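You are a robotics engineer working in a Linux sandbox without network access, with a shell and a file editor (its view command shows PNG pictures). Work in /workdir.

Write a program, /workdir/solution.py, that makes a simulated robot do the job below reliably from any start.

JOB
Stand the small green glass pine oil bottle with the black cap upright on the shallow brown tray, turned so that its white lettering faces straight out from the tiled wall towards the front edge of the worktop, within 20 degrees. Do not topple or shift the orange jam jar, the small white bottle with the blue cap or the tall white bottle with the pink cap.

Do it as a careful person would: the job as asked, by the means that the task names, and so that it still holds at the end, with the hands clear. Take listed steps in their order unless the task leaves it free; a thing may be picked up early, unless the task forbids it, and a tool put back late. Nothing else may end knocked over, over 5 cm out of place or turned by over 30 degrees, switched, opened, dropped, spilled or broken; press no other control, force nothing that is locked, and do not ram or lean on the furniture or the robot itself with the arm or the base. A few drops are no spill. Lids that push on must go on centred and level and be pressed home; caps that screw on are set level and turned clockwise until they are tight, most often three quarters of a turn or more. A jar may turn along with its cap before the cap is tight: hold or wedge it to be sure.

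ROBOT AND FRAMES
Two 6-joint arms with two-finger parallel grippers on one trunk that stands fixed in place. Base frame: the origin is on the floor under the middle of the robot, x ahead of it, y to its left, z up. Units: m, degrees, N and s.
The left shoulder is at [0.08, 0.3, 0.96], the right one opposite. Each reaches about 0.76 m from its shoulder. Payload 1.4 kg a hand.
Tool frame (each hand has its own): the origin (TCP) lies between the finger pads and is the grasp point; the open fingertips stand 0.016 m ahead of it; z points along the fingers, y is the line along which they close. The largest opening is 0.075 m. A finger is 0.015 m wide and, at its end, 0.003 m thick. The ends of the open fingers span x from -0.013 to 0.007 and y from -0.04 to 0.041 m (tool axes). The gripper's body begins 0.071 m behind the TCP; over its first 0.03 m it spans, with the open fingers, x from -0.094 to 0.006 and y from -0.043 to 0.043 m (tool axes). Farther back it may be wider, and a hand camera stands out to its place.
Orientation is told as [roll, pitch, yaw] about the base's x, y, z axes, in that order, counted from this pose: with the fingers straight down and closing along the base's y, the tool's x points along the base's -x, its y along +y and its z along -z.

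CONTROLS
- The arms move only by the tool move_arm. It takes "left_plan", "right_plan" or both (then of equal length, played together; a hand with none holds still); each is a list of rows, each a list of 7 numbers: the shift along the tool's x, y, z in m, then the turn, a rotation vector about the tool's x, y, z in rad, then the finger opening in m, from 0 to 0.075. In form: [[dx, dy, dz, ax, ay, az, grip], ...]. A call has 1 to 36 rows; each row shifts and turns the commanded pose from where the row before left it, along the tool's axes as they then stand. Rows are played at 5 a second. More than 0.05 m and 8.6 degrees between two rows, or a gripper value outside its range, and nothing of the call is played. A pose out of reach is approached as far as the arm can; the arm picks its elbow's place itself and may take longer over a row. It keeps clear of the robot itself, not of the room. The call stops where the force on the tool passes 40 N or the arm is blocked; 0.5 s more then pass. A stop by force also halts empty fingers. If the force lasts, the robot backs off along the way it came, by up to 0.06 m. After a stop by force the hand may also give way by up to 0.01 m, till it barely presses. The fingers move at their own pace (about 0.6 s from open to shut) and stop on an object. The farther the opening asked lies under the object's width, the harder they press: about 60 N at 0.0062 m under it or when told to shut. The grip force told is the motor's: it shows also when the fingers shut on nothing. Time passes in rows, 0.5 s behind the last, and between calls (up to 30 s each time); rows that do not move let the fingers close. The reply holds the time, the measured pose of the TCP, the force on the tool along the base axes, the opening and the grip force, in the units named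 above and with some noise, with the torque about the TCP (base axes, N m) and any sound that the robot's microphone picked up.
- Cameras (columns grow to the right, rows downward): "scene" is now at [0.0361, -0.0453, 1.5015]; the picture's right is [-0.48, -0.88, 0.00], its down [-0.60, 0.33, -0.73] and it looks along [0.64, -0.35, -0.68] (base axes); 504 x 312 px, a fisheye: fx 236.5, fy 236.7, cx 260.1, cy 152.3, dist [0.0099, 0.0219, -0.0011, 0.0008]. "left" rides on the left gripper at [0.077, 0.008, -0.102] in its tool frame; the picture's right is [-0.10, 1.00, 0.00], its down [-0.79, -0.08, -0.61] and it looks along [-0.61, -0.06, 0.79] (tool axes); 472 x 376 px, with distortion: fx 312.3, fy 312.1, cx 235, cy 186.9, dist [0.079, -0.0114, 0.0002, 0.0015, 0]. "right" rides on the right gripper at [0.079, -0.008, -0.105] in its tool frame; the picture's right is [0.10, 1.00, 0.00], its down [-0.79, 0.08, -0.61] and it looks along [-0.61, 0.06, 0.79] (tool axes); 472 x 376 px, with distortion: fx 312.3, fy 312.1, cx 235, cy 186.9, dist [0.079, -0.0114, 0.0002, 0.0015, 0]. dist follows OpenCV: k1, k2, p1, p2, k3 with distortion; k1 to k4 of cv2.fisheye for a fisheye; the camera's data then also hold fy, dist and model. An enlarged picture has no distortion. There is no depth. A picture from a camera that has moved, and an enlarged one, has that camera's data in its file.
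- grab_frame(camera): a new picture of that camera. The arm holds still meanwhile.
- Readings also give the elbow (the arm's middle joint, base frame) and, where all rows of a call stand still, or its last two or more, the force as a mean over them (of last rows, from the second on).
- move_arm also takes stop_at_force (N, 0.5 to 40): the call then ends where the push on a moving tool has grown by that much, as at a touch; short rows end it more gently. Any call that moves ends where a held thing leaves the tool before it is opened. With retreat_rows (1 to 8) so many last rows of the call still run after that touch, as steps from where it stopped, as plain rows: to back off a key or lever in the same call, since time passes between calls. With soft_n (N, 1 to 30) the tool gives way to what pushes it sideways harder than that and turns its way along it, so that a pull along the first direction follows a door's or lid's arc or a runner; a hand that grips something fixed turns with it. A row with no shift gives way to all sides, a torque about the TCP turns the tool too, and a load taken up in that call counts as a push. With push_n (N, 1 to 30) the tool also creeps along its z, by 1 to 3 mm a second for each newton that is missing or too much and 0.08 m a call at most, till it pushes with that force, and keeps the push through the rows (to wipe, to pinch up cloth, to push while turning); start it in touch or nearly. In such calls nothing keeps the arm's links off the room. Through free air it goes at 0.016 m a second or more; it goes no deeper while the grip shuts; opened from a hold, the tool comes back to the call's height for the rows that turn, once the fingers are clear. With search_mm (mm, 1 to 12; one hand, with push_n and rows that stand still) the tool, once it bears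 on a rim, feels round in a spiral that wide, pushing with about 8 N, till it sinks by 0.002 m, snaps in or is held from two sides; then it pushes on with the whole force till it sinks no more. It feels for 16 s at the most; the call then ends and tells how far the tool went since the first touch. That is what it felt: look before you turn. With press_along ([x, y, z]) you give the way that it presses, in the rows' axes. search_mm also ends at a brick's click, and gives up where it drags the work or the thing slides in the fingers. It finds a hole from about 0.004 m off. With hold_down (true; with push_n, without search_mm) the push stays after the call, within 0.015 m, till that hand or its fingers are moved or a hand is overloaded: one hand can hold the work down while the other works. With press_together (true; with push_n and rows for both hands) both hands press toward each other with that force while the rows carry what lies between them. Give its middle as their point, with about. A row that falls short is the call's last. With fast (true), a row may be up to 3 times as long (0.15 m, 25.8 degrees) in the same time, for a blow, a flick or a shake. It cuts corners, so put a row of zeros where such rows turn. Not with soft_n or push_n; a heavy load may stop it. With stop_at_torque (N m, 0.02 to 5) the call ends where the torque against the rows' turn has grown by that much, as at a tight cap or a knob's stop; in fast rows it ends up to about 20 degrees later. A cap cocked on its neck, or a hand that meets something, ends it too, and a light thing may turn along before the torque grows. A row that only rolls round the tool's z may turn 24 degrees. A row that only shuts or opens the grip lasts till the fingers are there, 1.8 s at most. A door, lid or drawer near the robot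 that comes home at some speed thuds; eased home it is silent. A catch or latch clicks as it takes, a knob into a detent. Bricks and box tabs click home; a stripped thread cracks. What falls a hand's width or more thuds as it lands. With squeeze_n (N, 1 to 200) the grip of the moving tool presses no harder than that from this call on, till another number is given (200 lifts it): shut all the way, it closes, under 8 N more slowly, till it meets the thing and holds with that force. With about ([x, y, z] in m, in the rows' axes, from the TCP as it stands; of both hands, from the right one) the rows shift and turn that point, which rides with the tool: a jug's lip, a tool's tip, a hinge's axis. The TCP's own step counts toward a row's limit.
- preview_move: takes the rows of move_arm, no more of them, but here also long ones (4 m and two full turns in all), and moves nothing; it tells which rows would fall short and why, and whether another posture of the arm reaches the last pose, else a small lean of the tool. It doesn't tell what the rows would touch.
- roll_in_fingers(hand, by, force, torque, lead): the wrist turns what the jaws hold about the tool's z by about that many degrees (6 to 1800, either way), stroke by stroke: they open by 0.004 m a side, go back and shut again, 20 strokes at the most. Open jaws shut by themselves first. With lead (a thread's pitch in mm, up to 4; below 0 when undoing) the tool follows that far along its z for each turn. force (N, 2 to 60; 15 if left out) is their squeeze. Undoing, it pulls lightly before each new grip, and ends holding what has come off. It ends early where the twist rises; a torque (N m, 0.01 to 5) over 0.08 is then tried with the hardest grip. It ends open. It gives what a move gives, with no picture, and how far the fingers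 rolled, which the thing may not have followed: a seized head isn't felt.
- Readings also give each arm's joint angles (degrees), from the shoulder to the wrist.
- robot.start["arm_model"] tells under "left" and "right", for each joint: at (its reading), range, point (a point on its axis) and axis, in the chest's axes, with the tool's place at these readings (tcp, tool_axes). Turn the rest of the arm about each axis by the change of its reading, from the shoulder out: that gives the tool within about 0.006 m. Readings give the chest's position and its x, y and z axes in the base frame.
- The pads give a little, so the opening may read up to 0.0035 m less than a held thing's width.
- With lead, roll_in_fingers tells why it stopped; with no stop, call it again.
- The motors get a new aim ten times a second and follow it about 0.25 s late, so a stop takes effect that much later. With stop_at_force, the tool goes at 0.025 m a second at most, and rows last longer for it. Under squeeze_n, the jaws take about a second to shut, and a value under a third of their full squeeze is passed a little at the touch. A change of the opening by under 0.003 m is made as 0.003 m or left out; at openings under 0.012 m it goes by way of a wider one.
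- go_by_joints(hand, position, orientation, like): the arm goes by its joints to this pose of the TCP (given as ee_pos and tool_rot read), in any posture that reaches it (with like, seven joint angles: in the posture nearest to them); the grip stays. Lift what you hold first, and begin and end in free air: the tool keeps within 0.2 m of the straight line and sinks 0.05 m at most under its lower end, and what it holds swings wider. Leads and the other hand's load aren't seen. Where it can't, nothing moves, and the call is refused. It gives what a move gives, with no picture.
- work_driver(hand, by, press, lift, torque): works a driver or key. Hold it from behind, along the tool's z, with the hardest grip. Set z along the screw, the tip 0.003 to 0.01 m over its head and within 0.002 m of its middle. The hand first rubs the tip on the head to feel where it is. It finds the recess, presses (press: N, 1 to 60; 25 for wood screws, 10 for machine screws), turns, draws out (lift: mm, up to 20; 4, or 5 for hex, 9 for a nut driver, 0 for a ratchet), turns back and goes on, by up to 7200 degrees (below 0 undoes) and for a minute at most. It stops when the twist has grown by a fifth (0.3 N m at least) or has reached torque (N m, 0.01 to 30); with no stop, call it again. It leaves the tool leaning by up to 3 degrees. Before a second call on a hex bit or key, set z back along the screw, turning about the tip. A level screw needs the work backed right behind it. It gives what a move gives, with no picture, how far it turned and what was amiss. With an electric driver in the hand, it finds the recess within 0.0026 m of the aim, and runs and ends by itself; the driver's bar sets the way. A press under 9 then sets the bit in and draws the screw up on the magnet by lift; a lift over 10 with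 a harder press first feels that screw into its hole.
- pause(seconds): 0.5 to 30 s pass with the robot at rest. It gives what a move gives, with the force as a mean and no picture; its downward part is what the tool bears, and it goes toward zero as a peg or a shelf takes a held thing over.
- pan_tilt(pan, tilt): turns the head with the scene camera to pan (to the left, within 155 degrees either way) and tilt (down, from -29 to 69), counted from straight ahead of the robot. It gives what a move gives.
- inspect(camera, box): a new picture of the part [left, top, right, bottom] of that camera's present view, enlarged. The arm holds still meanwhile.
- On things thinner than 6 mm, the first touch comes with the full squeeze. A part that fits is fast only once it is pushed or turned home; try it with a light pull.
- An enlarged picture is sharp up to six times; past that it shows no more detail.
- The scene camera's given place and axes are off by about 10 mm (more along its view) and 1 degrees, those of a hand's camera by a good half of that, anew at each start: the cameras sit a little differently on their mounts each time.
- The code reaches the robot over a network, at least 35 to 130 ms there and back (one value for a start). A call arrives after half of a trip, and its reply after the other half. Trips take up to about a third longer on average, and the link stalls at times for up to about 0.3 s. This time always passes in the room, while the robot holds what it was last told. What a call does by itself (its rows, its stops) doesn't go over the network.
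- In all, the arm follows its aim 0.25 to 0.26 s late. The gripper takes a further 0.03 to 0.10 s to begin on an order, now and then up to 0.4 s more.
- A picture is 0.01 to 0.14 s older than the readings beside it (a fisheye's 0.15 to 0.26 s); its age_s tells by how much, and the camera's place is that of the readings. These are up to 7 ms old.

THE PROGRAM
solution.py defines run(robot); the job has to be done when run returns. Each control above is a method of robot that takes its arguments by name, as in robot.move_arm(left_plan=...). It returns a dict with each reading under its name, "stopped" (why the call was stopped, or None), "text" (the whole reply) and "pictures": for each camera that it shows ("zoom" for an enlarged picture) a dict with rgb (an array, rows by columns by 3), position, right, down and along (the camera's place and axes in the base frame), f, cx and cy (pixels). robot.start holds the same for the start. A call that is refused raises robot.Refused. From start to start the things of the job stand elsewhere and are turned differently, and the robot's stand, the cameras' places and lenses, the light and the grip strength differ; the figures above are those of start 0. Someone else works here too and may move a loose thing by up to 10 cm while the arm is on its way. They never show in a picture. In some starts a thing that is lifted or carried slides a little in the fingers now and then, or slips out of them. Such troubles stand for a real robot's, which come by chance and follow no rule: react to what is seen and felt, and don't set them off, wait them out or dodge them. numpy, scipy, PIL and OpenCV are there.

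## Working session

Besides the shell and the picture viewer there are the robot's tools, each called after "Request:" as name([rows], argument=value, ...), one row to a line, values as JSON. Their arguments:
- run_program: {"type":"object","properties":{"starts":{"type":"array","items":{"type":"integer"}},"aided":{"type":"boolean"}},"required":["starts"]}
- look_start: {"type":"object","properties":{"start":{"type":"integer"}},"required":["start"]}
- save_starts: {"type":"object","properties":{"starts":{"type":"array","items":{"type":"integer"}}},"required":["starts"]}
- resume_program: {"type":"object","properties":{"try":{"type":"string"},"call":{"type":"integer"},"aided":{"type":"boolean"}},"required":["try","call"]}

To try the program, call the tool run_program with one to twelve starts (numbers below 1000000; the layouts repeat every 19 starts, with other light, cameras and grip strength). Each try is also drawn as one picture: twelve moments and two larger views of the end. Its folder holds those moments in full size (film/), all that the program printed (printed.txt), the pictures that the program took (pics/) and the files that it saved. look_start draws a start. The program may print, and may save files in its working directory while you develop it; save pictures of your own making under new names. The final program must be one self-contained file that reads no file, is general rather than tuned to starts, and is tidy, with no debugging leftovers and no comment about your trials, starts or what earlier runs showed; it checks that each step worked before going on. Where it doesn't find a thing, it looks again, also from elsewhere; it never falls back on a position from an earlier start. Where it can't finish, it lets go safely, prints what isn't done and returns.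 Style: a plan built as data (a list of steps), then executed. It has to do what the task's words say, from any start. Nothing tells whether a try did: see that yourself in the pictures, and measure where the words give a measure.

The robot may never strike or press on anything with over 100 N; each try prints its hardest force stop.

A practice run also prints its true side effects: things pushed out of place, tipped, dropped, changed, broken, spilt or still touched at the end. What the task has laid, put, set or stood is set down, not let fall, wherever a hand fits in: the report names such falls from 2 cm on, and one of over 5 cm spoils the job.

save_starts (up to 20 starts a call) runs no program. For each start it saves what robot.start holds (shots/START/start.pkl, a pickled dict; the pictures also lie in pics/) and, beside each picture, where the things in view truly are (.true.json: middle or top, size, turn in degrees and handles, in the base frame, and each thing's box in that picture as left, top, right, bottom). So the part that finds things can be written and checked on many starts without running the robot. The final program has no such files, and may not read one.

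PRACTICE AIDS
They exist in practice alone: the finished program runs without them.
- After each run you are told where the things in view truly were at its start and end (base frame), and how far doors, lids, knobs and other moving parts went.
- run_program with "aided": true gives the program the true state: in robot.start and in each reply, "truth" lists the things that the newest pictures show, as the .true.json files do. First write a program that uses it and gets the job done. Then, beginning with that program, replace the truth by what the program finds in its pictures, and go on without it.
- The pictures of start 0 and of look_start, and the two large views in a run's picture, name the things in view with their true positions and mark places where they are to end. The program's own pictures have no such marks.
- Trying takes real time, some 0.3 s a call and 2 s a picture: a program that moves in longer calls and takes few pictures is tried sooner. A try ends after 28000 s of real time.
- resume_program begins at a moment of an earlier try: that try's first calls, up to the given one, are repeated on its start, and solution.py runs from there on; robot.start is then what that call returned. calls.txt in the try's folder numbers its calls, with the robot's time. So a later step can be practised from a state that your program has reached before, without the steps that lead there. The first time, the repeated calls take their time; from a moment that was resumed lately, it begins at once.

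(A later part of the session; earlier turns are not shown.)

```bash
cd /workdir && sed -n 830,1230p solution.py
```

```text
    straight = between(arm.tool, goal @ inv(held), parts) @ held
    bends = grid(np.linspace(-0.08, 0.08, 9), np.linspace(-0.08, 0.08, 9), (0,))
    ways = scene.carried(frame(4 * (parts * (1 - parts))[:, None] * bends[:, None]) @ straight)
    probes = ways[:, 4:-4:4]
    tools = probes @ inv(held)
    lengths = norm(np.diff(place_of(ways), axis=1), axis=2).sum(1)
    cost = (arm.strain(tools) + scene.risk(tools, GRIPPER) + scene.risk(probes, BODY)).mean(1) + 20 * lengths
    if cost.min() > HOPELESS / 3:
        raise Trouble("there is no clear way to carry the bottle")
    way, stops = ways[cost.argmin()], [arm.tool @ held]
    for pose in way[:-2]:
        if norm(LEVER * difference(pose, stops[-1])) > CARRY_STEP:
            stops.append(pose)
    return stops[1:] + [way[-1]]


# ---------------------------------------------------------------- the job

HEAD_POSES = ((0, 42), (30, 42), (-30, 42), (0, 58), (0, 28))
WORKTOP_LEVELS = np.arange(0.7, 1.15, 0.04)
TRAVEL_HEIGHT = 0.23
OPENING = 0.058
SQUEEZE = 25
CARRY_PACE = 0.005   # a row; so slow that the hand stays with a bottle that slips
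BODY_WIDTH = (0.030, 0.041)
HIGHEST_HOLD, CAP_HEIGHT = 0.059, 0.08
ROUNDS = 9


class Job:
    """The steps of the job. Each checks its outcome and raises Trouble if it has not worked."""

    def __init__(self, robot):
        self.robot, self.head = robot, Camera(robot, "scene")
        self.arms = [Arm(robot, hand) for hand in ("left", "right")]
        self.arm = None       # the arm that is out of its parking place
        self.scene = self.choice = self.head_pose = None
        self.levels = WORKTOP_LEVELS
        self.confirmed = False    # whether the last two looks round have shown the same
        self.bottle = None    # the bottle's pose as the hand camera last saw it
        self.held = None      # its pose in the tool's frame while it is held

    # -- seeing

    def turn_head(self, pan, tilt):
        self.robot.pan_tilt(pan=pan, tilt=tilt)
        view = self.head.look()
        self.head.pose = frame(view.eye, view.axes)
        return view

    def fit_tray(self, camera, guess):
        lean = 0.01 if camera is self.head else 0.07
        view = camera.look_at(place_of(guess), 0.15)
        for start in guess @ frame(turn=yawed([0, np.pi / 2])):
            fit = fit_outline(view, TRAY, start, (0.05, 0.05, 0.05, lean, lean, 0.2))
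            if fit.quality > 0.47:
                return aligned(fit.pose, UP)
        return None

    def find_tray(self, camera, view):
        for guess in guess_trays(view, self.levels)[:3]:
            tray = self.fit_tray(camera, guess)
            if tray is not None:
                return tray
        return None

    def find_bottle(self, camera, view):
        scene, lean, fits = self.scene, 0.02 if camera is self.head else 0.07, []
        for turns in (STANDING, LYING):
            for guess in guess_bottles(view, place_of(scene.tray), np.geomspace(0.6, 1.6, 8), turns)[:3]:
                middle = view.on_level(apply(guess, 0.03 * UP)[0], scene.level + 0.03)
                close = camera.look_at(middle + 0.01 * UP, 0.1)
                for ways in (STANDING, LYING):
                    fit = fit_bottle(close, guess_bottles(close, middle, (0.92, 1, 1.08), ways)[:1], 0.05, lean, 0.15)
                    if fit and abs(fit.pose[2, 3] - scene.level) < 0.05:
                        fits.append(fit._replace(pose=scene.settled(close, fit.pose)))
                best = max(fits, key=lambda fit: fit.likeness + 0.05 * stands(fit.pose), default=None)
                if best and best.likeness > 0.7:
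                    return best
        return max(fits, key=lambda fit: fit.likeness + 0.05 * stands(fit.pose), default=None)

    def find_neighbours(self, view):
        places = {name: find_neighbour(view, looks, place_of(self.scene.tray)) for name, looks in NEIGHBOURS.items()}
        return {name: place for name, place in places.items() if place is not None}

    def take_in(self, camera, view):
        """Add to the scene what a view shows of the things that are still missing."""
        if self.scene is None:
            tray = self.find_tray(camera, view)
            if tray is None:
                return
            self.scene, self.levels = Scene(tray, wall_normal(view), {}), [tray[2, 3]]
        self.scene = self.scene._replace(bottle=self.scene.bottle or self.find_bottle(camera, view),
                                         neighbours=self.find_neighbours(view) | self.scene.neighbours)

    def missing(self):
        return "tray" if self.scene is None else "bottle" if self.scene.bottle is None else None

    def search(self, arm):
        """Look over the worktop from a raised hand, first towards the middle."""
        self.arm = arm
        if self.scene:
            self.check_camera()
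            self.sight_tray(bearing(place_of(self.scene.tray) - arm.pivots[0]))
        place = place_of(arm.home_tool) + [0.08, 0, 0]
        for heading in np.sign(place[1]) * np.array([-65, -45, -20, 10]) * DEGREE:
            self.travel(self.aloft(frame(place, pointing(heading, 35 * DEGREE))))
            self.take_in(arm.camera, arm.camera.look())
            if not self.missing():
                break
        self.park()

    def survey(self):
        """Find the things afresh: from the head, and from the hands what the head doesn't see."""
        before, self.scene = None if self.missing() else self.scene, None
        for head_pose in HEAD_POSES:
            if self.scene is None:
                self.head_pose = head_pose
            self.take_in(self.head, self.turn_head(*head_pose))
            if not self.missing() and len(self.scene.neighbours) == len(NEIGHBOURS):
                break
        for arm in self.free_arms():
            if self.missing():
                self.search(arm)
        if self.missing():
            raise Trouble(f"the {self.missing()} is not to be seen")
        self.confirmed = before is not None and self.scene.agrees_with(before)
        self.bottle = self.scene.bottle.pose

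    def check_tray(self):
        """See from the head that the tray has not gone elsewhere."""
        view, known = self.turn_head(*self.head_pose), self.scene.tray
        for guess in [known, *guess_trays(view, [self.scene.level])[:2]]:
            tray = self.fit_tray(self.head, guess)
            if tray is None:
                continue
            tray = frame(view.on_level(place_of(tray), self.scene.level), turn_of(tray))
            if norm(place_of(tray) - place_of(known)) > 0.012:
                self.scene = self.scene._replace(tray=tray)
                raise Trouble("the tray has moved")
            break
        return view

    def check_scene(self):
        for name, place in self.find_neighbours(self.check_tray()).items():
            if norm(place - self.scene.neighbours.get(name, place)) > 0.03 and not self.confirmed:
                raise Trouble(f"the {name} seems to have moved")

    # -- moving the empty hand

    def free_arms(self):
        return [self.arm] if self.arm else self.arms

    def aloft(self, tool):
        level = self.scene.level if self.scene else self.arm.home_tool[2, 3] - 0.1
        return raised(tool, max(level + TRAVEL_HEIGHT - tool[2, 3], 0))

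    def travel(self, goal):
        for pose in (self.aloft(self.arm.tool), self.aloft(goal), goal):
            if self.arm.miss(pose) > 0.015:
                self.arm.move(pose)

    def park(self):
        arm = self.arm
        self.travel(arm.true_pose(arm.home))
        arm.forget()
        self.arm = None

    # -- the steps

    def choose(self):
        options = [choice for arm in self.free_arms() for choice in choices(self.scene, arm)]
        self.choice = min(options, key=lambda choice: choice.cost, default=None)
        if self.choice is None or self.choice.cost > HOPELESS:
            raise Trouble("no hand can get at the bottle and the tray safely")
        self.arm = self.choice.arm

    def refine_choice(self):
        """Choose again with the corrected readings, but stay on this side of the bottle."""
        before = self.choice
        self.choose()
        if norm(difference(self.choice.grasp, before.grasp)[3:]) > 25 * DEGREE:
            self.choice = before

    def check_camera(self):
        """Find where the hand camera sits by the fingertips, seen against the light wall."""
        arm = self.arm
        if arm.mount is not arm.told_mount:
            return
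        arm.set_grip(WIDE_OPEN)
        place = (place_of(self.scene.tray) + place_of(arm.home_tool)) / 2
        for turn, tilt in ((0, 60), (-20, 68), (20, 68)):
            axes = pointing(self.scene.facing + (180 + turn) * DEGREE, tilt * DEGREE)
            self.travel(self.aloft(frame(place, axes)))
            eye = locate_camera(arm.camera.look(), apply(arm.tool, FINGERTIPS))
            if eye is not None:
                arm.mount = frame(apply(inv(arm.tool), eye)[0], turn_of(arm.mount))
                arm.correct()
                return
        print("The fingertips don't show clearly; the hand camera's place is taken as told.")

    def sight_goal(self):
        """See the tray from the hand, turned much as it will be when it stands the bottle there."""
        self.sight_tray(bearing((self.choice.goal @ self.choice.grasp)[:3, 2]))

    def sight_tray(self, heading):
        """Correct the arm's readings by the tray, seen from the hand along about this heading."""
        arm, tray = self.arm, self.scene.tray
        turns = np.arange(-180, 180, 15) * DEGREE
        lookouts = drawn_back(frame(place_of(tray), pointing(heading + turns, 32 * DEGREE)), 0.22, 0.17)
        cost = arm.strain(lookouts) + self.scene.risk(lookouts, GRIPPER) + 5 * abs(turns)
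        for lookout in lookouts[np.argsort(cost)[:3]]:
            self.travel(lookout)
            view = arm.camera.look()
            guesses = [view.eye + norm(place_of(tray) - view.eye) * unit(place_of(guess) - view.eye)
                       for guess in guess_trays(view, [self.scene.level])[:2]]
            starts = frame(np.array([place_of(tray), *guesses]), turn_of(tray))
            fits = [fit_outline(view, TRAY, start, (0.04, 0.04, 0.04, 0.07, 0.07, 0.1)) for start in starts]
            fit = max(fits, key=lambda fit: fit.quality)
            if fit.quality > 0.42:
                if arm.learn(tray, fit) is None:
                    raise Trouble("the tray has moved")
                return
        raise Trouble("the hand camera doesn't find the tray")

    def sight_bottle(self):
        arm, known = self.arm, self.scene.bottle.pose
        middle = apply(self.bottle, 0.045 * UP)[0]
        view = arm.camera.look_at(middle, 0.1)
        guesses = guess_bottles(view, middle, (0.85, 0.92, 1, 1.08, 1.17), (turn_of(known),))
        fit = fit_bottle(view, [self.bottle, *guesses[:1]], 0.02, 0.07)
        if fit and norm(fit.pose[:2, 3] - self.bottle[:2, 3]) > 0.028 and not self.confirmed:
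            raise Trouble("the bottle seems to have moved")
        seen = fit and arm.learn(aligned(frame(place_of(known), turn_of(fit.pose)), known[:3, 2]), fit)
        if seen is None:
            raise Trouble("the bottle is no longer where it was")
        self.bottle = frame(place_of(seen) + 0.036 * (seen[:3, 2] - known[:3, 2]), turn_of(known))

    def grasp_pose(self, back=0.0):
        return approaching(self.bottle, self.choice.grasp, back)

    def hover(self, back):
        self.arm.grip = OPENING
        self.travel(self.grasp_pose(back))
        self.sight_bottle()

    def close_in(self, back):
        self.refine_choice()
        self.arm.reach(self.grasp_pose(back), 0.008)
        self.sight_bottle()

    def straddle(self):
        self.refine_choice()
        for _ in range(3):
            self.arm.reach(self.grasp_pose(), 0.004, 0.01)
            self.sight_bottle()
            if norm(place_of(self.grasp_pose()) - place_of(self.arm.tool)) < 0.004:
                return
        if self.arm.miss(self.grasp_pose()) > 0.01:
            raise Trouble("the fingers don't get round the bottle")

    def grip(self):
        arm = self.arm
        arm.set_grip(0.0, squeeze_n=8)
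        self.held = inv(arm.tool) @ self.bottle
        self.check_width()
        arm.set_grip(0.0, squeeze_n=SQUEEZE)
        self.check_hold()

    def check_width(self):
        if not BODY_WIDTH[0] < self.arm.width < BODY_WIDTH[1]:
            raise Trouble(f"the fingers stand at {self.arm.width:.3f} m, not on the bottle's body")

    def check_hold(self):
        """See how the bottle now sits in the fingers."""
        arm = self.arm
        self.check_width()
        if not stands(self.bottle):   # taken lying, it shows only end-on, which tells less than the fingers do
            return
        expected = arm.tool @ self.held
        starts = expected @ frame(np.outer((0, -0.012, 0.012), UP))
        fit = fit_bottle(arm.camera.look(), starts, 0.008, 0.004) or fit_bottle(arm.camera.look(), starts, 0.015, 0.15)
        if fit is None:
            raise Trouble("the bottle doesn't show between the fingers")
        tilted = fit.pose[:3, 2] @ expected[:3, 2] < np.cos(8 * DEGREE)
        seen = aligned(frame(place_of(fit.pose), turn_of(expected)), (fit.pose if tilted else expected)[:3, 2])
        self.held = inv(arm.tool) @ seen
        if inv(self.held)[2, 3] > HIGHEST_HOLD and self.scene.beyond(place_of(expected), TRAY_INSIDE) > -RADIUS:
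            raise Trouble("the bottle has slid too far down in the fingers")

    def bring(self, bottle, within):
        self.arm.reach(bottle @ inv(self.held), within, CARRY_PACE)
        self.check_hold()

    def lift(self):
        self.bring(self.scene.carried(self.bottle), 0.005)

    def carry(self):
        for pose in carrying_way(self.scene, self.arm, self.held, self.choice.goal):
            self.bring(pose, 0.007)

    def foot_height(self):
        bottle = self.arm.tool @ self.held
        return min(apply(bottle, BOTTLE[0][0])[:, 2]) - self.scene.ground(place_of(bottle))

    def lower(self):
        self.bring(raised(self.choice.goal, 0.014), 0.004)

    def touch_down(self):
        """Sink in short steps till the hand comes no lower."""
        arm, stalls = self.arm, 0
        for _ in range(20):
            before = arm.tool[2, 3]
            arm.move(raised(arm.tool, -0.004), 0.004)
            stalls = stalls + 1 if before - arm.tool[2, 3] < 0.0015 else 0
            if stalls >= (2 if self.foot_height() < 0.008 else 4):
                return
        raise Trouble("the bottle finds no footing")

    def let_go(self):
        self.held = None
        self.arm.set_grip(OPENING)
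        if self.arm.width < OPENING - 0.01:
            raise Trouble("the fingers don't open")

    def withdraw(self):
        self.arm.move(drawn_back(self.arm.tool, *RETREAT), 0.015)
        self.park()

    def leave_rim(self):
        """Bring the held bottle over the nearest flat place."""
        arm, scene = self.arm, self.scene
        if arm.width < BODY_WIDTH[0]:
            self.held = inv(arm.tool) @ frame(place_of(arm.tool) - CAP_HEIGHT * UP, turn_of(arm.tool @ self.held))
        if scene.over_rim(place_of(arm.tool @ self.held)):
            arm.reach(raised(arm.tool, np.clip(0.025 - self.foot_height(), 0.001, 0.022)), 0.006)
            shifts = grid(*[np.linspace(-0.06, 0.06, 13)] * 2, (0,))
            tools = frame(shifts) @ arm.tool
            cost = arm.strain(tools) + scene.risk(tools, GRIPPER) + scene.risk(tools @ self.held, BODY, 0)
            cost += HOPELESS * scene.over_rim(place_of(tools @ self.held)) + 300 * norm(shifts, axis=1)
            arm.reach(tools[cost.argmin()], 0.005, CARRY_PACE)

    def recover(self):
        """Set down what is held, let go and park, as far as each of these works."""
        if self.arm:
            holding = self.held is not None and self.arm.width > 0.012
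            for action in [self.leave_rim, self.touch_down] * holding + [self.let_go, self.withdraw]:
                try:
                    action()
                except (Trouble, self.robot.Refused) as trouble:
                    print(f"While getting clear: {trouble}.")


class Step(NamedTuple):
    name: str
    action: Callable
    arguments: tuple = ()


PLAN = [
    Step("choose a hand", Job.choose),
    Step("check the hand camera", Job.check_camera),
    Step("sight the tray", Job.sight_goal),
    Step("choose the side", Job.choose),
    Step("hover before the bottle", Job.hover, (APPROACH[0],)),
    Step("close in", Job.close_in, (APPROACH[1],)),
    Step("line up", Job.close_in, (APPROACH[2],)),
    Step("bring the fingers round the bottle", Job.straddle),
    Step("grip", Job.grip),
    Step("lift", Job.lift),
    Step("see that nothing has moved", Job.check_scene),
    Step("carry the bottle over the tray and turn it", Job.carry),
    Step("see that the tray is still there", Job.check_tray),
    Step("lower", Job.lower),
    Step("set the bottle down", Job.touch_down),
    Step("let go", Job.let_go),
    Step("withdraw", Job.withdraw),
]


def run(robot):
    job = Job(robot)
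    for rounds_left in reversed(range(ROUNDS + 1)):
        doing = "look round"
        try:
            job.survey()
            undone = job.scene.faults()
            if not undone:
                print("Done: the bottle stands on the tray with its lettering facing out from the wall.")
                return
            for doing, action, arguments in PLAN if rounds_left else ():
                action(job, *arguments)
        except (Trouble, LinAlgError, robot.Refused) as trouble:
            undone = [f"could not {doing}: {trouble}"]
            print(f"Could not {doing}: {trouble}.")
            job.recover()
    print(f"Not done: {'; '.join(undone)}.")
```

```bash
cd /workdir && python - <<'E'
import ast,re,collections
src=open('solution.py').read()
t=ast.parse(src)
defs=set()
for n in ast.walk(t):
    if isinstance(n,(ast.FunctionDef,ast.ClassDef)): defs.add(n.name)
for n in t.body:
    if isinstance(n,ast.Assign):
        for x in ast.walk(n):
            if isinstance(x,ast.Name) and isinstance(x.ctx,ast.Store): defs.add(x.id)
    if isinstance(n,(ast.Import,ast.ImportFrom)):
        for a in n.names: defs.add(a.asname or a.name)
c=collections.Counter(re.findall(r'\w+',src))
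print([d for d in defs if c[d]<2])
print(re.findall(r'open\(|truth|pickle|import \w+',src))
E
md5sum solution.py; mkdir -p my/src_038 && cp src/* my/src_038/ && cp solution.py my/solution_038.py
```

```text
[]
['import Callable', 'import cv2', 'import numpy', 'import LinAlgError', 'import block_diag', 'import Rotation']
4da8348d23e5c08d8f15445c36c51d2e  solution.py
```

Request:
run_program(starts=[122,123,124,125,126,127,128,129,130,131,132,133])

```text
start 122: the program ran to its end; ended at 131 s after 78 calls; force stops 0; side effects: none; picture: runs/038_start122/film.png
truly, at the start (base frame, m): pine oil bottle middle [0.68, 0.15, 0.959], turned -40.0 degrees; finds tray middle [0.52, -0.04, 0.921], turned -90.0 degrees; ink remover bottle middle [0.54, -0.1, 0.968], turned -90.0 degrees; preserve jar middle [0.669, 0.041, 0.966], turned -1.0 degrees; silk wash bottle middle [0.558, -0.221, 1.005], turned 172.0 degrees; scouring sponge middle [0.628, 0.249, 0.987]; sponge middle [0.625, 0.24, 0.928]; dish cloth middle [0.641, 0.249, 0.953], its own corners [[0.64, 0.297, 0.946], [0.634, 0.291, 0.947], [0.569, 0.276, 0.941], [0.585, 0.281, 0.95]], 38% lying open; room light switch middle [0.245, -0.79, 1.174], turned to 10.0 degrees (shut -10.0, open 10.0); lid middle [0.68, 0.15, 0.997], turned -40.0 degrees; second filling valve middle [0.408, -0.672, 1.368], turned to -0.0 degrees (shut 0.0, open 90.0)
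truly, at the end (base frame, m): pine oil bottle middle [0.525, -0.018, 0.963], turned -90.0 degrees; finds tray middle [0.52, -0.04, 0.921], turned -90.0 degrees; ink remover bottle middle [0.54, -0.1, 0.968], turned -90.0 degrees; preserve jar middle [0.669, 0.041, 0.966], turned -1.0 degrees; silk wash bottle middle [0.558, -0.221, 1.005], turned 172.0 degrees; scouring sponge middle [0.628, 0.249, 0.988]; sponge middle [0.625, 0.24, 0.928]; dish cloth middle [0.641, 0.249, 0.953], its own corners [[0.64, 0.297, 0.946], [0.634, 0.291, 0.947], [0.569, 0.276, 0.941], [0.585, 0.281, 0.95]], 38% lying open; lid middle [0.526, -0.018, 1.001], turned -90.0 degrees; second filling valve middle [0.408, -0.672, 1.368], turned to -0.0 degrees (shut 0.0, open 90.0)
truly, parts that move: room light switch turns from -10 (shut) to 10 (open) degrees: 10 at the start, 10 to 10 on the way, 10 at the end; second filling valve turns from 0 (shut) to 90 (open) degrees: -0 at the start, -0 to -0 on the way, -0 at the end; tap spout turns from -37 (shut) to 20 (open) degrees: -37 at the start, -37 to -37 on the way, -37 at the end; cold tap turns from 0 (shut) to 90 (open) degrees: 0 at the start, 0 to 0 on the way, 0 at the end; hot tap turns from 0 (shut) to 90 (open) degrees: -0 at the start, -0 to -0 on the way, -0 at the end
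Done: the bottle stands on the tray with its lettering facing out from the wall.

start 123: the program ran to its end; ended at 129 s after 79 calls; force stops 0; side effects: none; picture: runs/038_start123/film.png
truly, at the start (base frame, m): pine oil bottle middle [0.68, 0.15, 0.959], turned -40.0 degrees; finds tray middle [0.52, -0.04, 0.921], turned -90.0 degrees; ink remover bottle middle [0.54, -0.1, 0.968], turned -90.0 degrees; preserve jar middle [0.697, 0.045, 0.966], turned 91.0 degrees; silk wash bottle middle [0.551, -0.312, 1.005], turned -139.0 degrees; scouring sponge middle [0.628, 0.249, 0.987]; sponge middle [0.625, 0.24, 0.928]; dish cloth middle [0.641, 0.249, 0.953], its own corners [[0.64, 0.297, 0.946], [0.634, 0.291, 0.947], [0.569, 0.276, 0.941], [0.585, 0.281, 0.95]], 38% lying open; room light switch middle [0.245, -0.79, 1.174], turned to 10.0 degrees (shut -10.0, open 10.0); lid middle [0.68, 0.15, 0.997], turned -40.0 degrees; second filling valve middle [0.408, -0.672, 1.368], turned to -0.0 degrees (shut 0.0, open 90.0)
truly, at the end (base frame, m): pine oil bottle middle [0.524, -0.02, 0.963], turned -90.0 degrees; finds tray middle [0.52, -0.04, 0.921], turned -90.0 degrees; ink remover bottle middle [0.54, -0.1, 0.968], turned -90.0 degrees; preserve jar middle [0.697, 0.045, 0.966], turned 91.0 degrees; silk wash bottle middle [0.551, -0.312, 1.005], turned -139.0 degrees; scouring sponge middle [0.628, 0.249, 0.988]; sponge middle [0.625, 0.24, 0.928]; dish cloth middle [0.641, 0.249, 0.953], its own corners [[0.64, 0.297, 0.946], [0.634, 0.291, 0.947], [0.569, 0.276, 0.941], [0.585, 0.281, 0.95]], 38% lying open; room light switch middle [0.245, -0.79, 1.174], turned to 10.0 degrees (shut -10.0, open 10.0); lid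 middle [0.524, -0.02, 1.001], turned -90.0 degrees; second filling valve middle [0.408, -0.672, 1.368], turned to -0.0 degrees (shut 0.0, open 90.0)
truly, parts that move: room light switch turns from -10 (shut) to 10 (open) degrees: 10 at the start, 10 to 10 on the way, 10 at the end; second filling valve turns from 0 (shut) to 90 (open) degrees: -0 at the start, -0 to -0 on the way, -0 at the end; tap spout turns from -37 (shut) to 20 (open) degrees: -37 at the start, -37 to -37 on the way, -37 at the end; cold tap turns from 0 (shut) to 90 (open) degrees: 0 at the start, 0 to 0 on the way, 0 at the end; hot tap turns from 0 (shut) to 90 (open) degrees: -0 at the start, -0 to -0 on the way, -0 at the end
Done: the bottle stands on the tray with its lettering facing out from the wall.

start 124: the program ran to its end; ended at 129 s after 77 calls; force stops 0; side effects: none; picture: runs/038_start124/film.png
truly, at the start (base frame, m): pine oil bottle middle [0.68, 0.15, 0.959], turned -40.0 degrees; finds tray middle [0.52, -0.04, 0.921], turned -90.0 degrees; ink remover bottle middle [0.54, -0.1, 0.968], turned -90.0 degrees; preserve jar middle [0.645, -0.114, 0.966], turned 155.0 degrees; silk wash bottle middle [0.588, -0.297, 1.005], turned -152.0 degrees; scouring sponge middle [0.628, 0.249, 0.987]; sponge middle [0.625, 0.24, 0.928]; dish cloth middle [0.641, 0.249, 0.953], its own corners [[0.64, 0.297, 0.946], [0.634, 0.291, 0.947], [0.569, 0.276, 0.941], [0.585, 0.281, 0.95]], 38% lying open; lid middle [0.68, 0.15, 0.997], turned -40.0 degrees; second filling valve middle [0.408, -0.672, 1.368], turned to -0.0 degrees (shut 0.0, open 90.0)
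truly, at the end (base frame, m): pine oil bottle middle [0.527, -0.017, 0.963], turned -92.0 degrees; finds tray middle [0.52, -0.04, 0.921], turned -90.0 degrees; ink remover bottle middle [0.54, -0.1, 0.968], turned -90.0 degrees; preserve jar middle [0.645, -0.114, 0.966], turned 155.0 degrees; silk wash bottle middle [0.588, -0.297, 1.005], turned -152.0 degrees; scouring sponge middle [0.628, 0.249, 0.987]; sponge middle [0.625, 0.24, 0.928]; dish cloth middle [0.641, 0.249, 0.953], its own corners [[0.64, 0.297, 0.946], [0.634, 0.291, 0.947], [0.569, 0.276, 0.941], [0.585, 0.281, 0.95]], 38% lying open; lid middle [0.527, -0.017, 1.001], turned -92.0 degrees; second filling valve middle [0.408, -0.672, 1.368], turned to -0.0 degrees (shut 0.0, open 90.0)
truly, parts that move: second filling valve turns from 0 (shut) to 90 (open) degrees: -0 at the start, -0 to -0 on the way, -0 at the end; tap spout turns from -37 (shut) to 20 (open) degrees: -37 at the start, -37 to -37 on the way, -37 at the end; cold tap turns from 0 (shut) to 90 (open) degrees: 0 at the start, 0 to 0 on the way, 0 at the end; hot tap turns from 0 (shut) to 90 (open) degrees: -0 at the start, -0 to -0 on the way, -0 at the end
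Done: the bottle stands on the tray with its lettering facing out from the wall.

start 125: the program ran to its end; ended at 265 s after 145 calls; force stops 0; side effects: none; picture: runs/038_start125/film.png
truly, at the start (base frame, m): pine oil bottle middle [0.68, 0.15, 0.959], turned -40.0 degrees; finds tray middle [0.52, -0.04, 0.921], turned -90.0 degrees; ink remover bottle middle [0.54, -0.1, 0.968], turned -90.0 degrees; preserve jar middle [0.701, -0.093, 0.966], turned -60.0 degrees; silk wash bottle middle [0.584, -0.261, 1.005], turned 165.0 degrees; scouring sponge middle [0.628, 0.249, 0.987]; sponge middle [0.625, 0.24, 0.928]; dish cloth middle [0.641, 0.249, 0.953], its own corners [[0.64, 0.297, 0.946], [0.634, 0.291, 0.947], [0.569, 0.276, 0.941], [0.585, 0.281, 0.95]], 38% lying open; room light switch middle [0.245, -0.79, 1.174], turned to 10.0 degrees (shut -10.0, open 10.0); lid middle [0.68, 0.15, 0.997], turned -40.0 degrees; second filling valve middle [0.408, -0.672, 1.368], turned to -0.0 degrees (shut 0.0, open 90.0)
truly, at the end (base frame, m): pine oil bottle middle [0.523, -0.015, 0.963], turned -88.0 degrees; finds tray middle [0.52, -0.04, 0.921], turned -90.0 degrees; ink remover bottle middle [0.54, -0.1, 0.968], turned -90.0 degrees; preserve jar middle [0.701, -0.093, 0.966], turned -60.0 degrees; silk wash bottle middle [0.584, -0.261, 1.005], turned 165.0 degrees; scouring sponge middle [0.628, 0.249, 0.987]; sponge middle [0.625, 0.24, 0.928]; dish cloth middle [0.641, 0.249, 0.953], its own corners [[0.64, 0.297, 0.946], [0.634, 0.291, 0.947], [0.569, 0.276, 0.941], [0.585, 0.281, 0.95]], 38% lying open; room light switch middle [0.245, -0.79, 1.174], turned to 10.0 degrees (shut -10.0, open 10.0);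 lid middle [0.523, -0.015, 1.001], turned -88.0 degrees; second filling valve middle [0.408, -0.672, 1.368], turned to -0.0 degrees (shut 0.0, open 90.0)
truly, parts that move: room light switch turns from -10 (shut) to 10 (open) degrees: 10 at the start, 10 to 10 on the way, 10 at the end; second filling valve turns from 0 (shut) to 90 (open) degrees: -0 at the start, -0 to -0 on the way, -0 at the end; tap spout turns from -37 (shut) to 20 (open) degrees: -37 at the start, -37 to -37 on the way, -37 at the end; cold tap turns from 0 (shut) to 90 (open) degrees: 0 at the start, 0 to 0 on the way, 0 at the end; hot tap turns from 0 (shut) to 90 (open) degrees: -0 at the start, -0 to -0 on the way, -0 at the end
Could not hover before the bottle: the bottle seems to have moved.
Could not carry the bottle over the tray and turn it: the left arm was stopped: stopped in row 9 (left hand): the held thing left the tool; the commanded pose is now the measured one.
Could not hover before the bottle: the bottle seems to have moved.
Done: the bottle stands on the tray with its lettering facing out from the wall.

start 126: the program ran to its end; ended at 195 s after 115 calls; force stops 0; side effects: none; picture: runs/038_start126/film.png
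truly, at the start (base frame, m): pine oil bottle middle [0.68, 0.15, 0.959], turned -40.0 degrees; finds tray middle [0.52, -0.04, 0.921], turned -90.0 degrees; ink remover bottle middle [0.54, -0.1, 0.968], turned -90.0 degrees; preserve jar middle [0.689, 0.027, 0.966], turned 3.0 degrees; silk wash bottle middle [0.587, -0.263, 1.005], turned -121.0 degrees; scouring sponge middle [0.628, 0.249, 0.987]; sponge middle [0.625, 0.24, 0.928]; dish cloth middle [0.641, 0.249, 0.953], its own corners [[0.64, 0.297, 0.946], [0.634, 0.291, 0.947], [0.569, 0.276, 0.941], [0.585, 0.281, 0.95]], 38% lying open; room light switch middle [0.245, -0.79, 1.174], turned to 10.0 degrees (shut -10.0, open 10.0); lid middle [0.68, 0.15, 0.997], turned -40.0 degrees; second filling valve middle [0.408, -0.672, 1.368], turned to -0.0 degrees (shut 0.0, open 90.0)
truly, at the end (base frame, m): pine oil bottle middle [0.525, -0.017, 0.963], turned -89.0 degrees; finds tray middle [0.52, -0.04, 0.921], turned -90.0 degrees; ink remover bottle middle [0.54, -0.1, 0.968], turned -90.0 degrees; preserve jar middle [0.689, 0.027, 0.966], turned 3.0 degrees; silk wash bottle middle [0.587, -0.263, 1.005], turned -121.0 degrees; scouring sponge middle [0.628, 0.249, 0.987]; sponge middle [0.625, 0.24, 0.928]; dish cloth middle [0.641, 0.249, 0.953], its own corners [[0.64, 0.297, 0.946], [0.634, 0.291, 0.947], [0.569, 0.276, 0.941], [0.585, 0.281, 0.95]], 38% lying open; room light switch middle [0.245, -0.79, 1.174], turned to 10.0 degrees (shut -10.0, open 10.0); lid middle [0.525, -0.017, 1.001], turned -89.0 degrees; second filling valve middle [0.408, -0.672, 1.368], turned to -0.0 degrees (shut 0.0, open 90.0)
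truly, parts that move: room light switch turns from -10 (shut) to 10 (open) degrees: 10 at the start, 10 to 10 on the way, 10 at the end; second filling valve turns from 0 (shut) to 90 (open) degrees: -0 at the start, -0 to -0 on the way, -0 at the end; tap spout turns from -37 (shut) to 20 (open) degrees: -37 at the start, -37 to -37 on the way, -37 at the end; cold tap turns from 0 (shut) to 90 (open) degrees: 0 at the start, 0 to 0 on the way, 0 at the end; hot tap turns from 0 (shut) to 90 (open) degrees: -0 at the start, -0 to -0 on the way, -0 at the end
Could not carry the bottle over the tray and turn it: the left arm was stopped: stopped in row 6 (left hand): the held thing left the tool; the commanded pose is now the measured one.
Done: the bottle stands on the tray with its lettering facing out from the wall.

start 127: the program ran to its end; ended at 129 s after 74 calls; force stops 0; side effects: none; picture: runs/038_start127/film.png
truly, at the start (base frame, m): pine oil bottle middle [0.68, 0.15, 0.959], turned -40.0 degrees; finds tray middle [0.52, -0.04, 0.921], turned -90.0 degrees; ink remover bottle middle [0.54, -0.1, 0.968], turned -90.0 degrees; preserve jar middle [0.731, -0.124, 0.966], turned -177.0 degrees; silk wash bottle middle [0.587, -0.324, 1.005], turned -38.0 degrees; scouring sponge middle [0.628, 0.249, 0.987]; sponge middle [0.625, 0.24, 0.928]; dish cloth middle [0.641, 0.249, 0.953], its own corners [[0.64, 0.297, 0.946], [0.634, 0.291, 0.947], [0.569, 0.276, 0.941], [0.585, 0.281, 0.95]], 38% lying open; room light switch middle [0.245, -0.79, 1.174], turned to 10.0 degrees (shut -10.0, open 10.0); lid middle [0.68, 0.15, 0.997], turned -40.0 degrees; second filling valve middle [0.408, -0.672, 1.368], turned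 to -0.0 degrees (shut 0.0, open 90.0)
truly, at the end (base frame, m): pine oil bottle middle [0.523, -0.019, 0.963], turned -89.0 degrees; finds tray middle [0.52, -0.04, 0.921], turned -90.0 degrees; ink remover bottle middle [0.54, -0.1, 0.968], turned -90.0 degrees; preserve jar middle [0.731, -0.124, 0.966], turned -177.0 degrees; silk wash bottle middle [0.587, -0.324, 1.005], turned -38.0 degrees; scouring sponge middle [0.628, 0.249, 0.987]; sponge middle [0.625, 0.24, 0.928]; dish cloth middle [0.641, 0.249, 0.953], its own corners [[0.64, 0.297, 0.946], [0.634, 0.291, 0.947], [0.569, 0.276, 0.941], [0.585, 0.281, 0.95]], 38% lying open; room light switch middle [0.245, -0.79, 1.174], turned to 10.0 degrees (shut -10.0, open 10.0); lid middle [0.523, -0.019, 1.001], turned -89.0 degrees; second filling valve middle [0.408, -0.672, 1.368], turned to -0.0 degrees (shut 0.0, open 90.0)
truly, parts that move: room light switch turns from -10 (shut) to 10 (open) degrees: 10 at the start, 10 to 10 on the way, 10 at the end; second filling valve turns from 0 (shut) to 90 (open) degrees: -0 at the start, -0 to -0 on the way, -0 at the end; tap spout turns from -37 (shut) to 20 (open) degrees: -37 at the start, -37 to -37 on the way, -37 at the end; cold tap turns from 0 (shut) to 90 (open) degrees: 0 at the start, 0 to 0 on the way, 0 at the end; hot tap turns from 0 (shut) to 90 (open) degrees: -0 at the start, -0 to -0 on the way, -0 at the end
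Done: the bottle stands on the tray with its lettering facing out from the wall.

start 128: the program ran to its end; ended at 127 s after 76 calls; force stops 0; side effects: none; picture: runs/038_start128/film.png
truly, at the start (base frame, m): pine oil bottle middle [0.68, 0.15, 0.959], turned -40.0 degrees; finds tray middle [0.52, -0.04, 0.921], turned -90.0 degrees; ink remover bottle middle [0.54, -0.1, 0.968], turned -90.0 degrees; preserve jar middle [0.625, -0.062, 0.966], turned -169.0 degrees; silk wash bottle middle [0.559, -0.225, 1.005], turned 151.0 degrees; scouring sponge middle [0.628, 0.249, 0.987]; sponge middle [0.625, 0.24, 0.928]; dish cloth middle [0.641, 0.249, 0.953], its own corners [[0.64, 0.297, 0.946], [0.634, 0.291, 0.947], [0.569, 0.276, 0.941], [0.585, 0.281, 0.95]], 38% lying open; tap spout middle [0.731, 0.436, 1.105], turned to -37.0 degrees (shut -37.0, open 20.0)
truly, at the end (base frame, m): pine oil bottle middle [0.529, -0.021, 0.963], turned -89.0 degrees; finds tray middle [0.52, -0.04, 0.921], turned -90.0 degrees; ink remover bottle middle [0.54, -0.1, 0.968], turned -90.0 degrees; preserve jar middle [0.625, -0.062, 0.966], turned -169.0 degrees; silk wash bottle middle [0.559, -0.225, 1.005], turned 151.0 degrees; scouring sponge middle [0.628, 0.249, 0.987]; sponge middle [0.625, 0.24, 0.928]; dish cloth middle [0.641, 0.249, 0.953], its own corners [[0.64, 0.297, 0.946], [0.634, 0.291, 0.947], [0.569, 0.276, 0.941], [0.585, 0.281, 0.95]], 38% lying open; room light switch middle [0.245, -0.79, 1.174], turned to 10.0 degrees (shut -10.0, open 10.0); lid middle [0.529, -0.021, 1.001], turned -89.0 degrees; second filling valve middle [0.408, -0.672, 1.368], turned to -0.0 degrees (shut 0.0, open 90.0)
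truly, parts that move: tap spout turns from -37 (shut) to 20 (open) degrees: -37 at the start, -37 to -37 on the way, -37 at the end; cold tap turns from 0 (shut) to 90 (open) degrees: 0 at the start, 0 to 0 on the way, 0 at the end; hot tap turns from 0 (shut) to 90 (open) degrees: -0 at the start, -0 to -0 on the way, -0 at the end; room light switch turns from -10 (shut) to 10 (open) degrees: 10 at the start, 10 to 10 on the way, 10 at the end; second filling valve turns from 0 (shut) to 90 (open) degrees: -0 at the start, -0 to -0 on the way, -0 at the end
Done: the bottle stands on the tray with its lettering facing out from the wall.

start 129: the program ran to its end; ended at 195 s after 112 calls; force stops 0; side effects: none; picture: runs/038_start129/film.png
truly, at the start (base frame, m): pine oil bottle middle [0.68, 0.15, 0.959], turned -40.0 degrees; finds tray middle [0.52, -0.04, 0.921], turned -90.0 degrees; ink remover bottle middle [0.54, -0.1, 0.968], turned -90.0 degrees; preserve jar middle [0.631, -0.056, 0.966], turned 110.0 degrees; silk wash bottle middle [0.584, -0.243, 1.005], turned -151.0 degrees; scouring sponge middle [0.628, 0.249, 0.987]; sponge middle [0.625, 0.24, 0.928]; dish cloth middle [0.641, 0.249, 0.953], its own corners [[0.64, 0.297, 0.946], [0.634, 0.291, 0.947], [0.569, 0.276, 0.941], [0.585, 0.281, 0.95]], 38% lying open; lid middle [0.68, 0.15, 0.997], turned -40.0 degrees
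truly, at the end (base frame, m): pine oil bottle middle [0.527, -0.018, 0.963], turned -92.0 degrees; finds tray middle [0.52, -0.04, 0.921], turned -90.0 degrees; ink remover bottle middle [0.54, -0.1, 0.968], turned -90.0 degrees; preserve jar middle [0.631, -0.056, 0.966], turned 110.0 degrees; silk wash bottle middle [0.584, -0.243, 1.005], turned -151.0 degrees; scouring sponge middle [0.628, 0.249, 0.987]; sponge middle [0.625, 0.24, 0.928]; dish cloth middle [0.641, 0.249, 0.953], its own corners [[0.64, 0.297, 0.946], [0.634, 0.291, 0.947], [0.569, 0.276, 0.941], [0.585, 0.281, 0.95]], 38% lying open; room light switch middle [0.245, -0.79, 1.174], turned to 10.0 degrees (shut -10.0, open 10.0); lid middle [0.527, -0.018, 1.001], turned -92.0 degrees; second filling valve middle [0.408, -0.672, 1.368], turned to -0.0 degrees (shut 0.0, open 90.0)
truly, parts that move: tap spout turns from -37 (shut) to 20 (open) degrees: -37 at the start, -37 to -37 on the way, -37 at the end; cold tap turns from 0 (shut) to 90 (open) degrees: 0 at the start, 0 to 0 on the way, 0 at the end; hot tap turns from 0 (shut) to 90 (open) degrees: -0 at the start, -0 to -0 on the way, -0 at the end; room light switch turns from -10 (shut) to 10 (open) degrees: 10 at the start, 10 to 10 on the way, 10 at the end; second filling valve turns from 0 (shut) to 90 (open) degrees: -0 at the start, -0 to -0 on the way, -0 at the end
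Could not carry the bottle over the tray and turn it: the left arm was stopped: stopped in row 11 (left hand): the held thing left the tool; the commanded pose is now the measured one.
Done: the bottle stands on the tray with its lettering facing out from the wall.

start 130: the program ran to its end; ended at 134 s after 79 calls; force stops 0; side effects: none; picture: runs/038_start130/film.png
truly, at the start (base frame, m): pine oil bottle middle [0.68, 0.15, 0.959], turned -40.0 degrees; finds tray middle [0.52, -0.04, 0.921], turned -90.0 degrees; ink remover bottle middle [0.54, -0.1, 0.968], turned -90.0 degrees; preserve jar middle [0.694, -0.058, 0.966], turned -81.0 degrees; silk wash bottle middle [0.58, -0.246, 1.005], turned 111.0 degrees; room light switch middle [0.245, -0.79, 1.174], turned to 10.0 degrees (shut -10.0, open 10.0); second filling valve middle [0.408, -0.672, 1.368], turned to -0.0 degrees (shut 0.0, open 90.0); scouring sponge middle [0.628, 0.249, 0.987]
truly, at the end (base frame, m): pine oil bottle middle [0.525, -0.023, 0.963], turned -92.0 degrees; finds tray middle [0.52, -0.04, 0.921], turned -90.0 degrees; ink remover bottle middle [0.54, -0.1, 0.968], turned -90.0 degrees; preserve jar middle [0.694, -0.058, 0.966], turned -81.0 degrees; silk wash bottle middle [0.58, -0.246, 1.005], turned 111.0 degrees; room light switch middle [0.245, -0.79, 1.174], turned to 10.0 degrees (shut -10.0, open 10.0); second filling valve middle [0.408, -0.672, 1.368], turned to -0.0 degrees (shut 0.0, open 90.0); scouring sponge middle [0.628, 0.249, 0.987]; sponge middle [0.625, 0.24, 0.928]
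truly, parts that move: room light switch turns from -10 (shut) to 10 (open) degrees: 10 at the start, 10 to 10 on the way, 10 at the end; second filling valve turns from 0 (shut) to 90 (open) degrees: -0 at the start, -0 to -0 on the way, -0 at the end; tap spout turns from -37 (shut) to 20 (open) degrees: -37 at the start, -37 to -37 on the way, -37 at the end; cold tap turns from 0 (shut) to 90 (open) degrees: 0 at the start, 0 to 0 on the way, 0 at the end; hot tap turns from 0 (shut) to 90 (open) degrees: -0 at the start, -0 to -0 on the way, -0 at the end
Done: the bottle stands on the tray with its lettering facing out from the wall.

start 131: the program ran to its end; ended at 130 s after 77 calls; force stops 0; side effects: none; picture: runs/038_start131/film.png
truly, at the start (base frame, m): pine oil bottle middle [0.68, 0.15, 0.959], turned -40.0 degrees; finds tray middle [0.52, -0.04, 0.921], turned -90.0 degrees; ink remover bottle middle [0.54, -0.1, 0.968], turned -90.0 degrees; preserve jar middle [0.674, 0.016, 0.966], turned 155.0 degrees; silk wash bottle middle [0.582, -0.333, 1.005], turned 6.0 degrees; scouring sponge middle [0.628, 0.249, 0.987]; sponge middle [0.625, 0.24, 0.928]; dish cloth middle [0.641, 0.249, 0.953], its own corners [[0.64, 0.297, 0.946], [0.634, 0.291, 0.947], [0.569, 0.276, 0.941], [0.585, 0.281, 0.95]], 38% lying open; room light switch middle [0.245, -0.79, 1.174], turned to 10.0 degrees (shut -10.0, open 10.0); lid middle [0.68, 0.15, 0.997], turned -40.0 degrees; second filling valve middle [0.408, -0.672, 1.368], turned to -0.0 degrees (shut 0.0, open 90.0)
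truly, at the end (base frame, m): pine oil bottle middle [0.524, -0.021, 0.963], turned -91.0 degrees; finds tray middle [0.52, -0.04, 0.921], turned -90.0 degrees; ink remover bottle middle [0.54, -0.1, 0.968], turned -90.0 degrees; preserve jar middle [0.674, 0.016, 0.966], turned 155.0 degrees; silk wash bottle middle [0.582, -0.333, 1.005], turned 6.0 degrees; scouring sponge middle [0.628, 0.249, 0.987]; sponge middle [0.625, 0.24, 0.928]; dish cloth middle [0.641, 0.249, 0.953], its own corners [[0.64, 0.297, 0.946], [0.634, 0.291, 0.947], [0.569, 0.276, 0.941], [0.585, 0.281, 0.95]], 38% lying open; lid middle [0.524, -0.021, 1.001], turned -91.0 degrees; second filling valve middle [0.408, -0.672, 1.368], turned to -0.0 degrees (shut 0.0, open 90.0)
truly, parts that move: room light switch turns from -10 (shut) to 10 (open) degrees: 10 at the start, 10 to 10 on the way, 10 at the end; second filling valve turns from 0 (shut) to 90 (open) degrees: -0 at the start, -0 to -0 on the way, -0 at the end; tap spout turns from -37 (shut) to 20 (open) degrees: -37 at the start, -37 to -37 on the way, -37 at the end; cold tap turns from 0 (shut) to 90 (open) degrees: 0 at the start, 0 to 0 on the way, 0 at the end; hot tap turns from 0 (shut) to 90 (open) degrees: -0 at the start, -0 to -0 on the way, -0 at the end
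Done: the bottle stands on the tray with its lettering facing out from the wall.

start 132: the program ran to its end; ended at 134 s after 81 calls; force stops 0; side effects: none; picture: runs/038_start132/film.png
truly, at the start (base frame, m): pine oil bottle middle [0.68, 0.15, 0.959], turned -40.0 degrees; finds tray middle [0.52, -0.04, 0.921], turned -90.0 degrees; ink remover bottle middle [0.54, -0.1, 0.968], turned -90.0 degrees; preserve jar middle [0.692, 0.06, 0.966], turned -93.0 degrees; silk wash bottle middle [0.575, -0.257, 1.005], turned -127.0 degrees; scouring sponge middle [0.628, 0.249, 0.987]; sponge middle [0.625, 0.24, 0.928]; dish cloth middle [0.641, 0.249, 0.953], its own corners [[0.64, 0.297, 0.946], [0.634, 0.291, 0.947], [0.569, 0.276, 0.941], [0.585, 0.281, 0.95]], 38% lying open; room light switch middle [0.245, -0.79, 1.174], turned to 10.0 degrees (shut -10.0, open 10.0); lid middle [0.68, 0.15, 0.997], turned -40.0 degrees; second filling valve middle [0.408, -0.672, 1.368], turned to -0.0 degrees (shut 0.0, open 90.0)
truly, at the end (base frame, m): pine oil bottle middle [0.526, -0.031, 0.963], turned -90.0 degrees; finds tray middle [0.52, -0.04, 0.921], turned -90.0 degrees; ink remover bottle middle [0.54, -0.1, 0.968], turned -90.0 degrees; preserve jar middle [0.692, 0.06, 0.966], turned -93.0 degrees; silk wash bottle middle [0.575, -0.257, 1.005], turned -127.0 degrees; scouring sponge middle [0.628, 0.249, 0.988]; sponge middle [0.625, 0.24, 0.928]; dish cloth middle [0.641, 0.249, 0.953], its own corners [[0.64, 0.297, 0.946], [0.634, 0.291, 0.947], [0.569, 0.276, 0.941], [0.585, 0.281, 0.95]], 38% lying open; lid middle [0.526, -0.031, 1.001], turned -90.0 degrees; second filling valve middle [0.408, -0.672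, 1.368], turned to -0.0 degrees (shut 0.0, open 90.0)
truly, parts that move: room light switch turns from -10 (shut) to 10 (open) degrees: 10 at the start, 10 to 10 on the way, 10 at the end; second filling valve turns from 0 (shut) to 90 (open) degrees: -0 at the start, -0 to -0 on the way, -0 at the end; tap spout turns from -37 (shut) to 20 (open) degrees: -37 at the start, -37 to -37 on the way, -37 at the end; cold tap turns from 0 (shut) to 90 (open) degrees: 0 at the start, 0 to 0 on the way, 0 at the end; hot tap turns from 0 (shut) to 90 (open) degrees: -0 at the start, -0 to -0 on the way, -0 at the end
Done: the bottle stands on the tray with its lettering facing out from the wall.

start 133: the program ran to its end; ended at 128 s after 77 calls; force stops 0; side effects: none; picture: runs/038_start133/film.png
truly, at the start (base frame, m): pine oil bottle middle [0.68, 0.15, 0.959], turned -40.0 degrees; finds tray middle [0.52, -0.04, 0.921], turned -90.0 degrees; ink remover bottle middle [0.54, -0.1, 0.968], turned -90.0 degrees; preserve jar middle [0.69, -0.08, 0.966], turned 12.0 degrees; silk wash bottle middle [0.551, -0.32, 1.005], turned 79.0 degrees; scouring sponge middle [0.628, 0.249, 0.987]; sponge middle [0.625, 0.24, 0.928]; dish cloth middle [0.641, 0.249, 0.953], its own corners [[0.64, 0.297, 0.946], [0.634, 0.291, 0.947], [0.569, 0.276, 0.941], [0.585, 0.281, 0.95]], 38% lying open; room light switch middle [0.245, -0.79, 1.174], turned to 10.0 degrees (shut -10.0, open 10.0); lid middle [0.68, 0.15, 0.997], turned -40.0 degrees; second filling valve middle [0.408, -0.672, 1.368], turned to -0.0 degrees (shut 0.0, open 90.0)
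truly, at the end (base frame, m): pine oil bottle middle [0.526, -0.024, 0.963], turned -92.0 degrees; finds tray middle [0.52, -0.04, 0.921], turned -90.0 degrees; ink remover bottle middle [0.54, -0.1, 0.968], turned -90.0 degrees; preserve jar middle [0.69, -0.08, 0.966], turned 12.0 degrees; silk wash bottle middle [0.551, -0.32, 1.005], turned 79.0 degrees; scouring sponge middle [0.628, 0.249, 0.987]; sponge middle [0.625, 0.24, 0.928]; dish cloth middle [0.641, 0.249, 0.953], its own corners [[0.64, 0.297, 0.946], [0.634, 0.291, 0.947], [0.569, 0.276, 0.941], [0.585, 0.281, 0.95]], 38% lying open; lid middle [0.526, -0.024, 1.001], turned -92.0 degrees; second filling valve middle [0.408, -0.672, 1.368], turned to -0.0 degrees (shut 0.0, open 90.0)
truly, parts that move: room light switch turns from -10 (shut) to 10 (open) degrees: 10 at the start, 10 to 10 on the way, 10 at the end; second filling valve turns from 0 (shut) to 90 (open) degrees: -0 at the start, -0 to -0 on the way, -0 at the end; tap spout turns from -37 (shut) to 20 (open) degrees: -37 at the start, -37 to -37 on the way, -37 at the end; cold tap turns from 0 (shut) to 90 (open) degrees: 0 at the start, 0 to 0 on the way, 0 at the end; hot tap turns from 0 (shut) to 90 (open) degrees: -0 at the start, -0 to -0 on the way, -0 at the end
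Done: the bottle stands on the tray with its lettering facing out from the wall.
```

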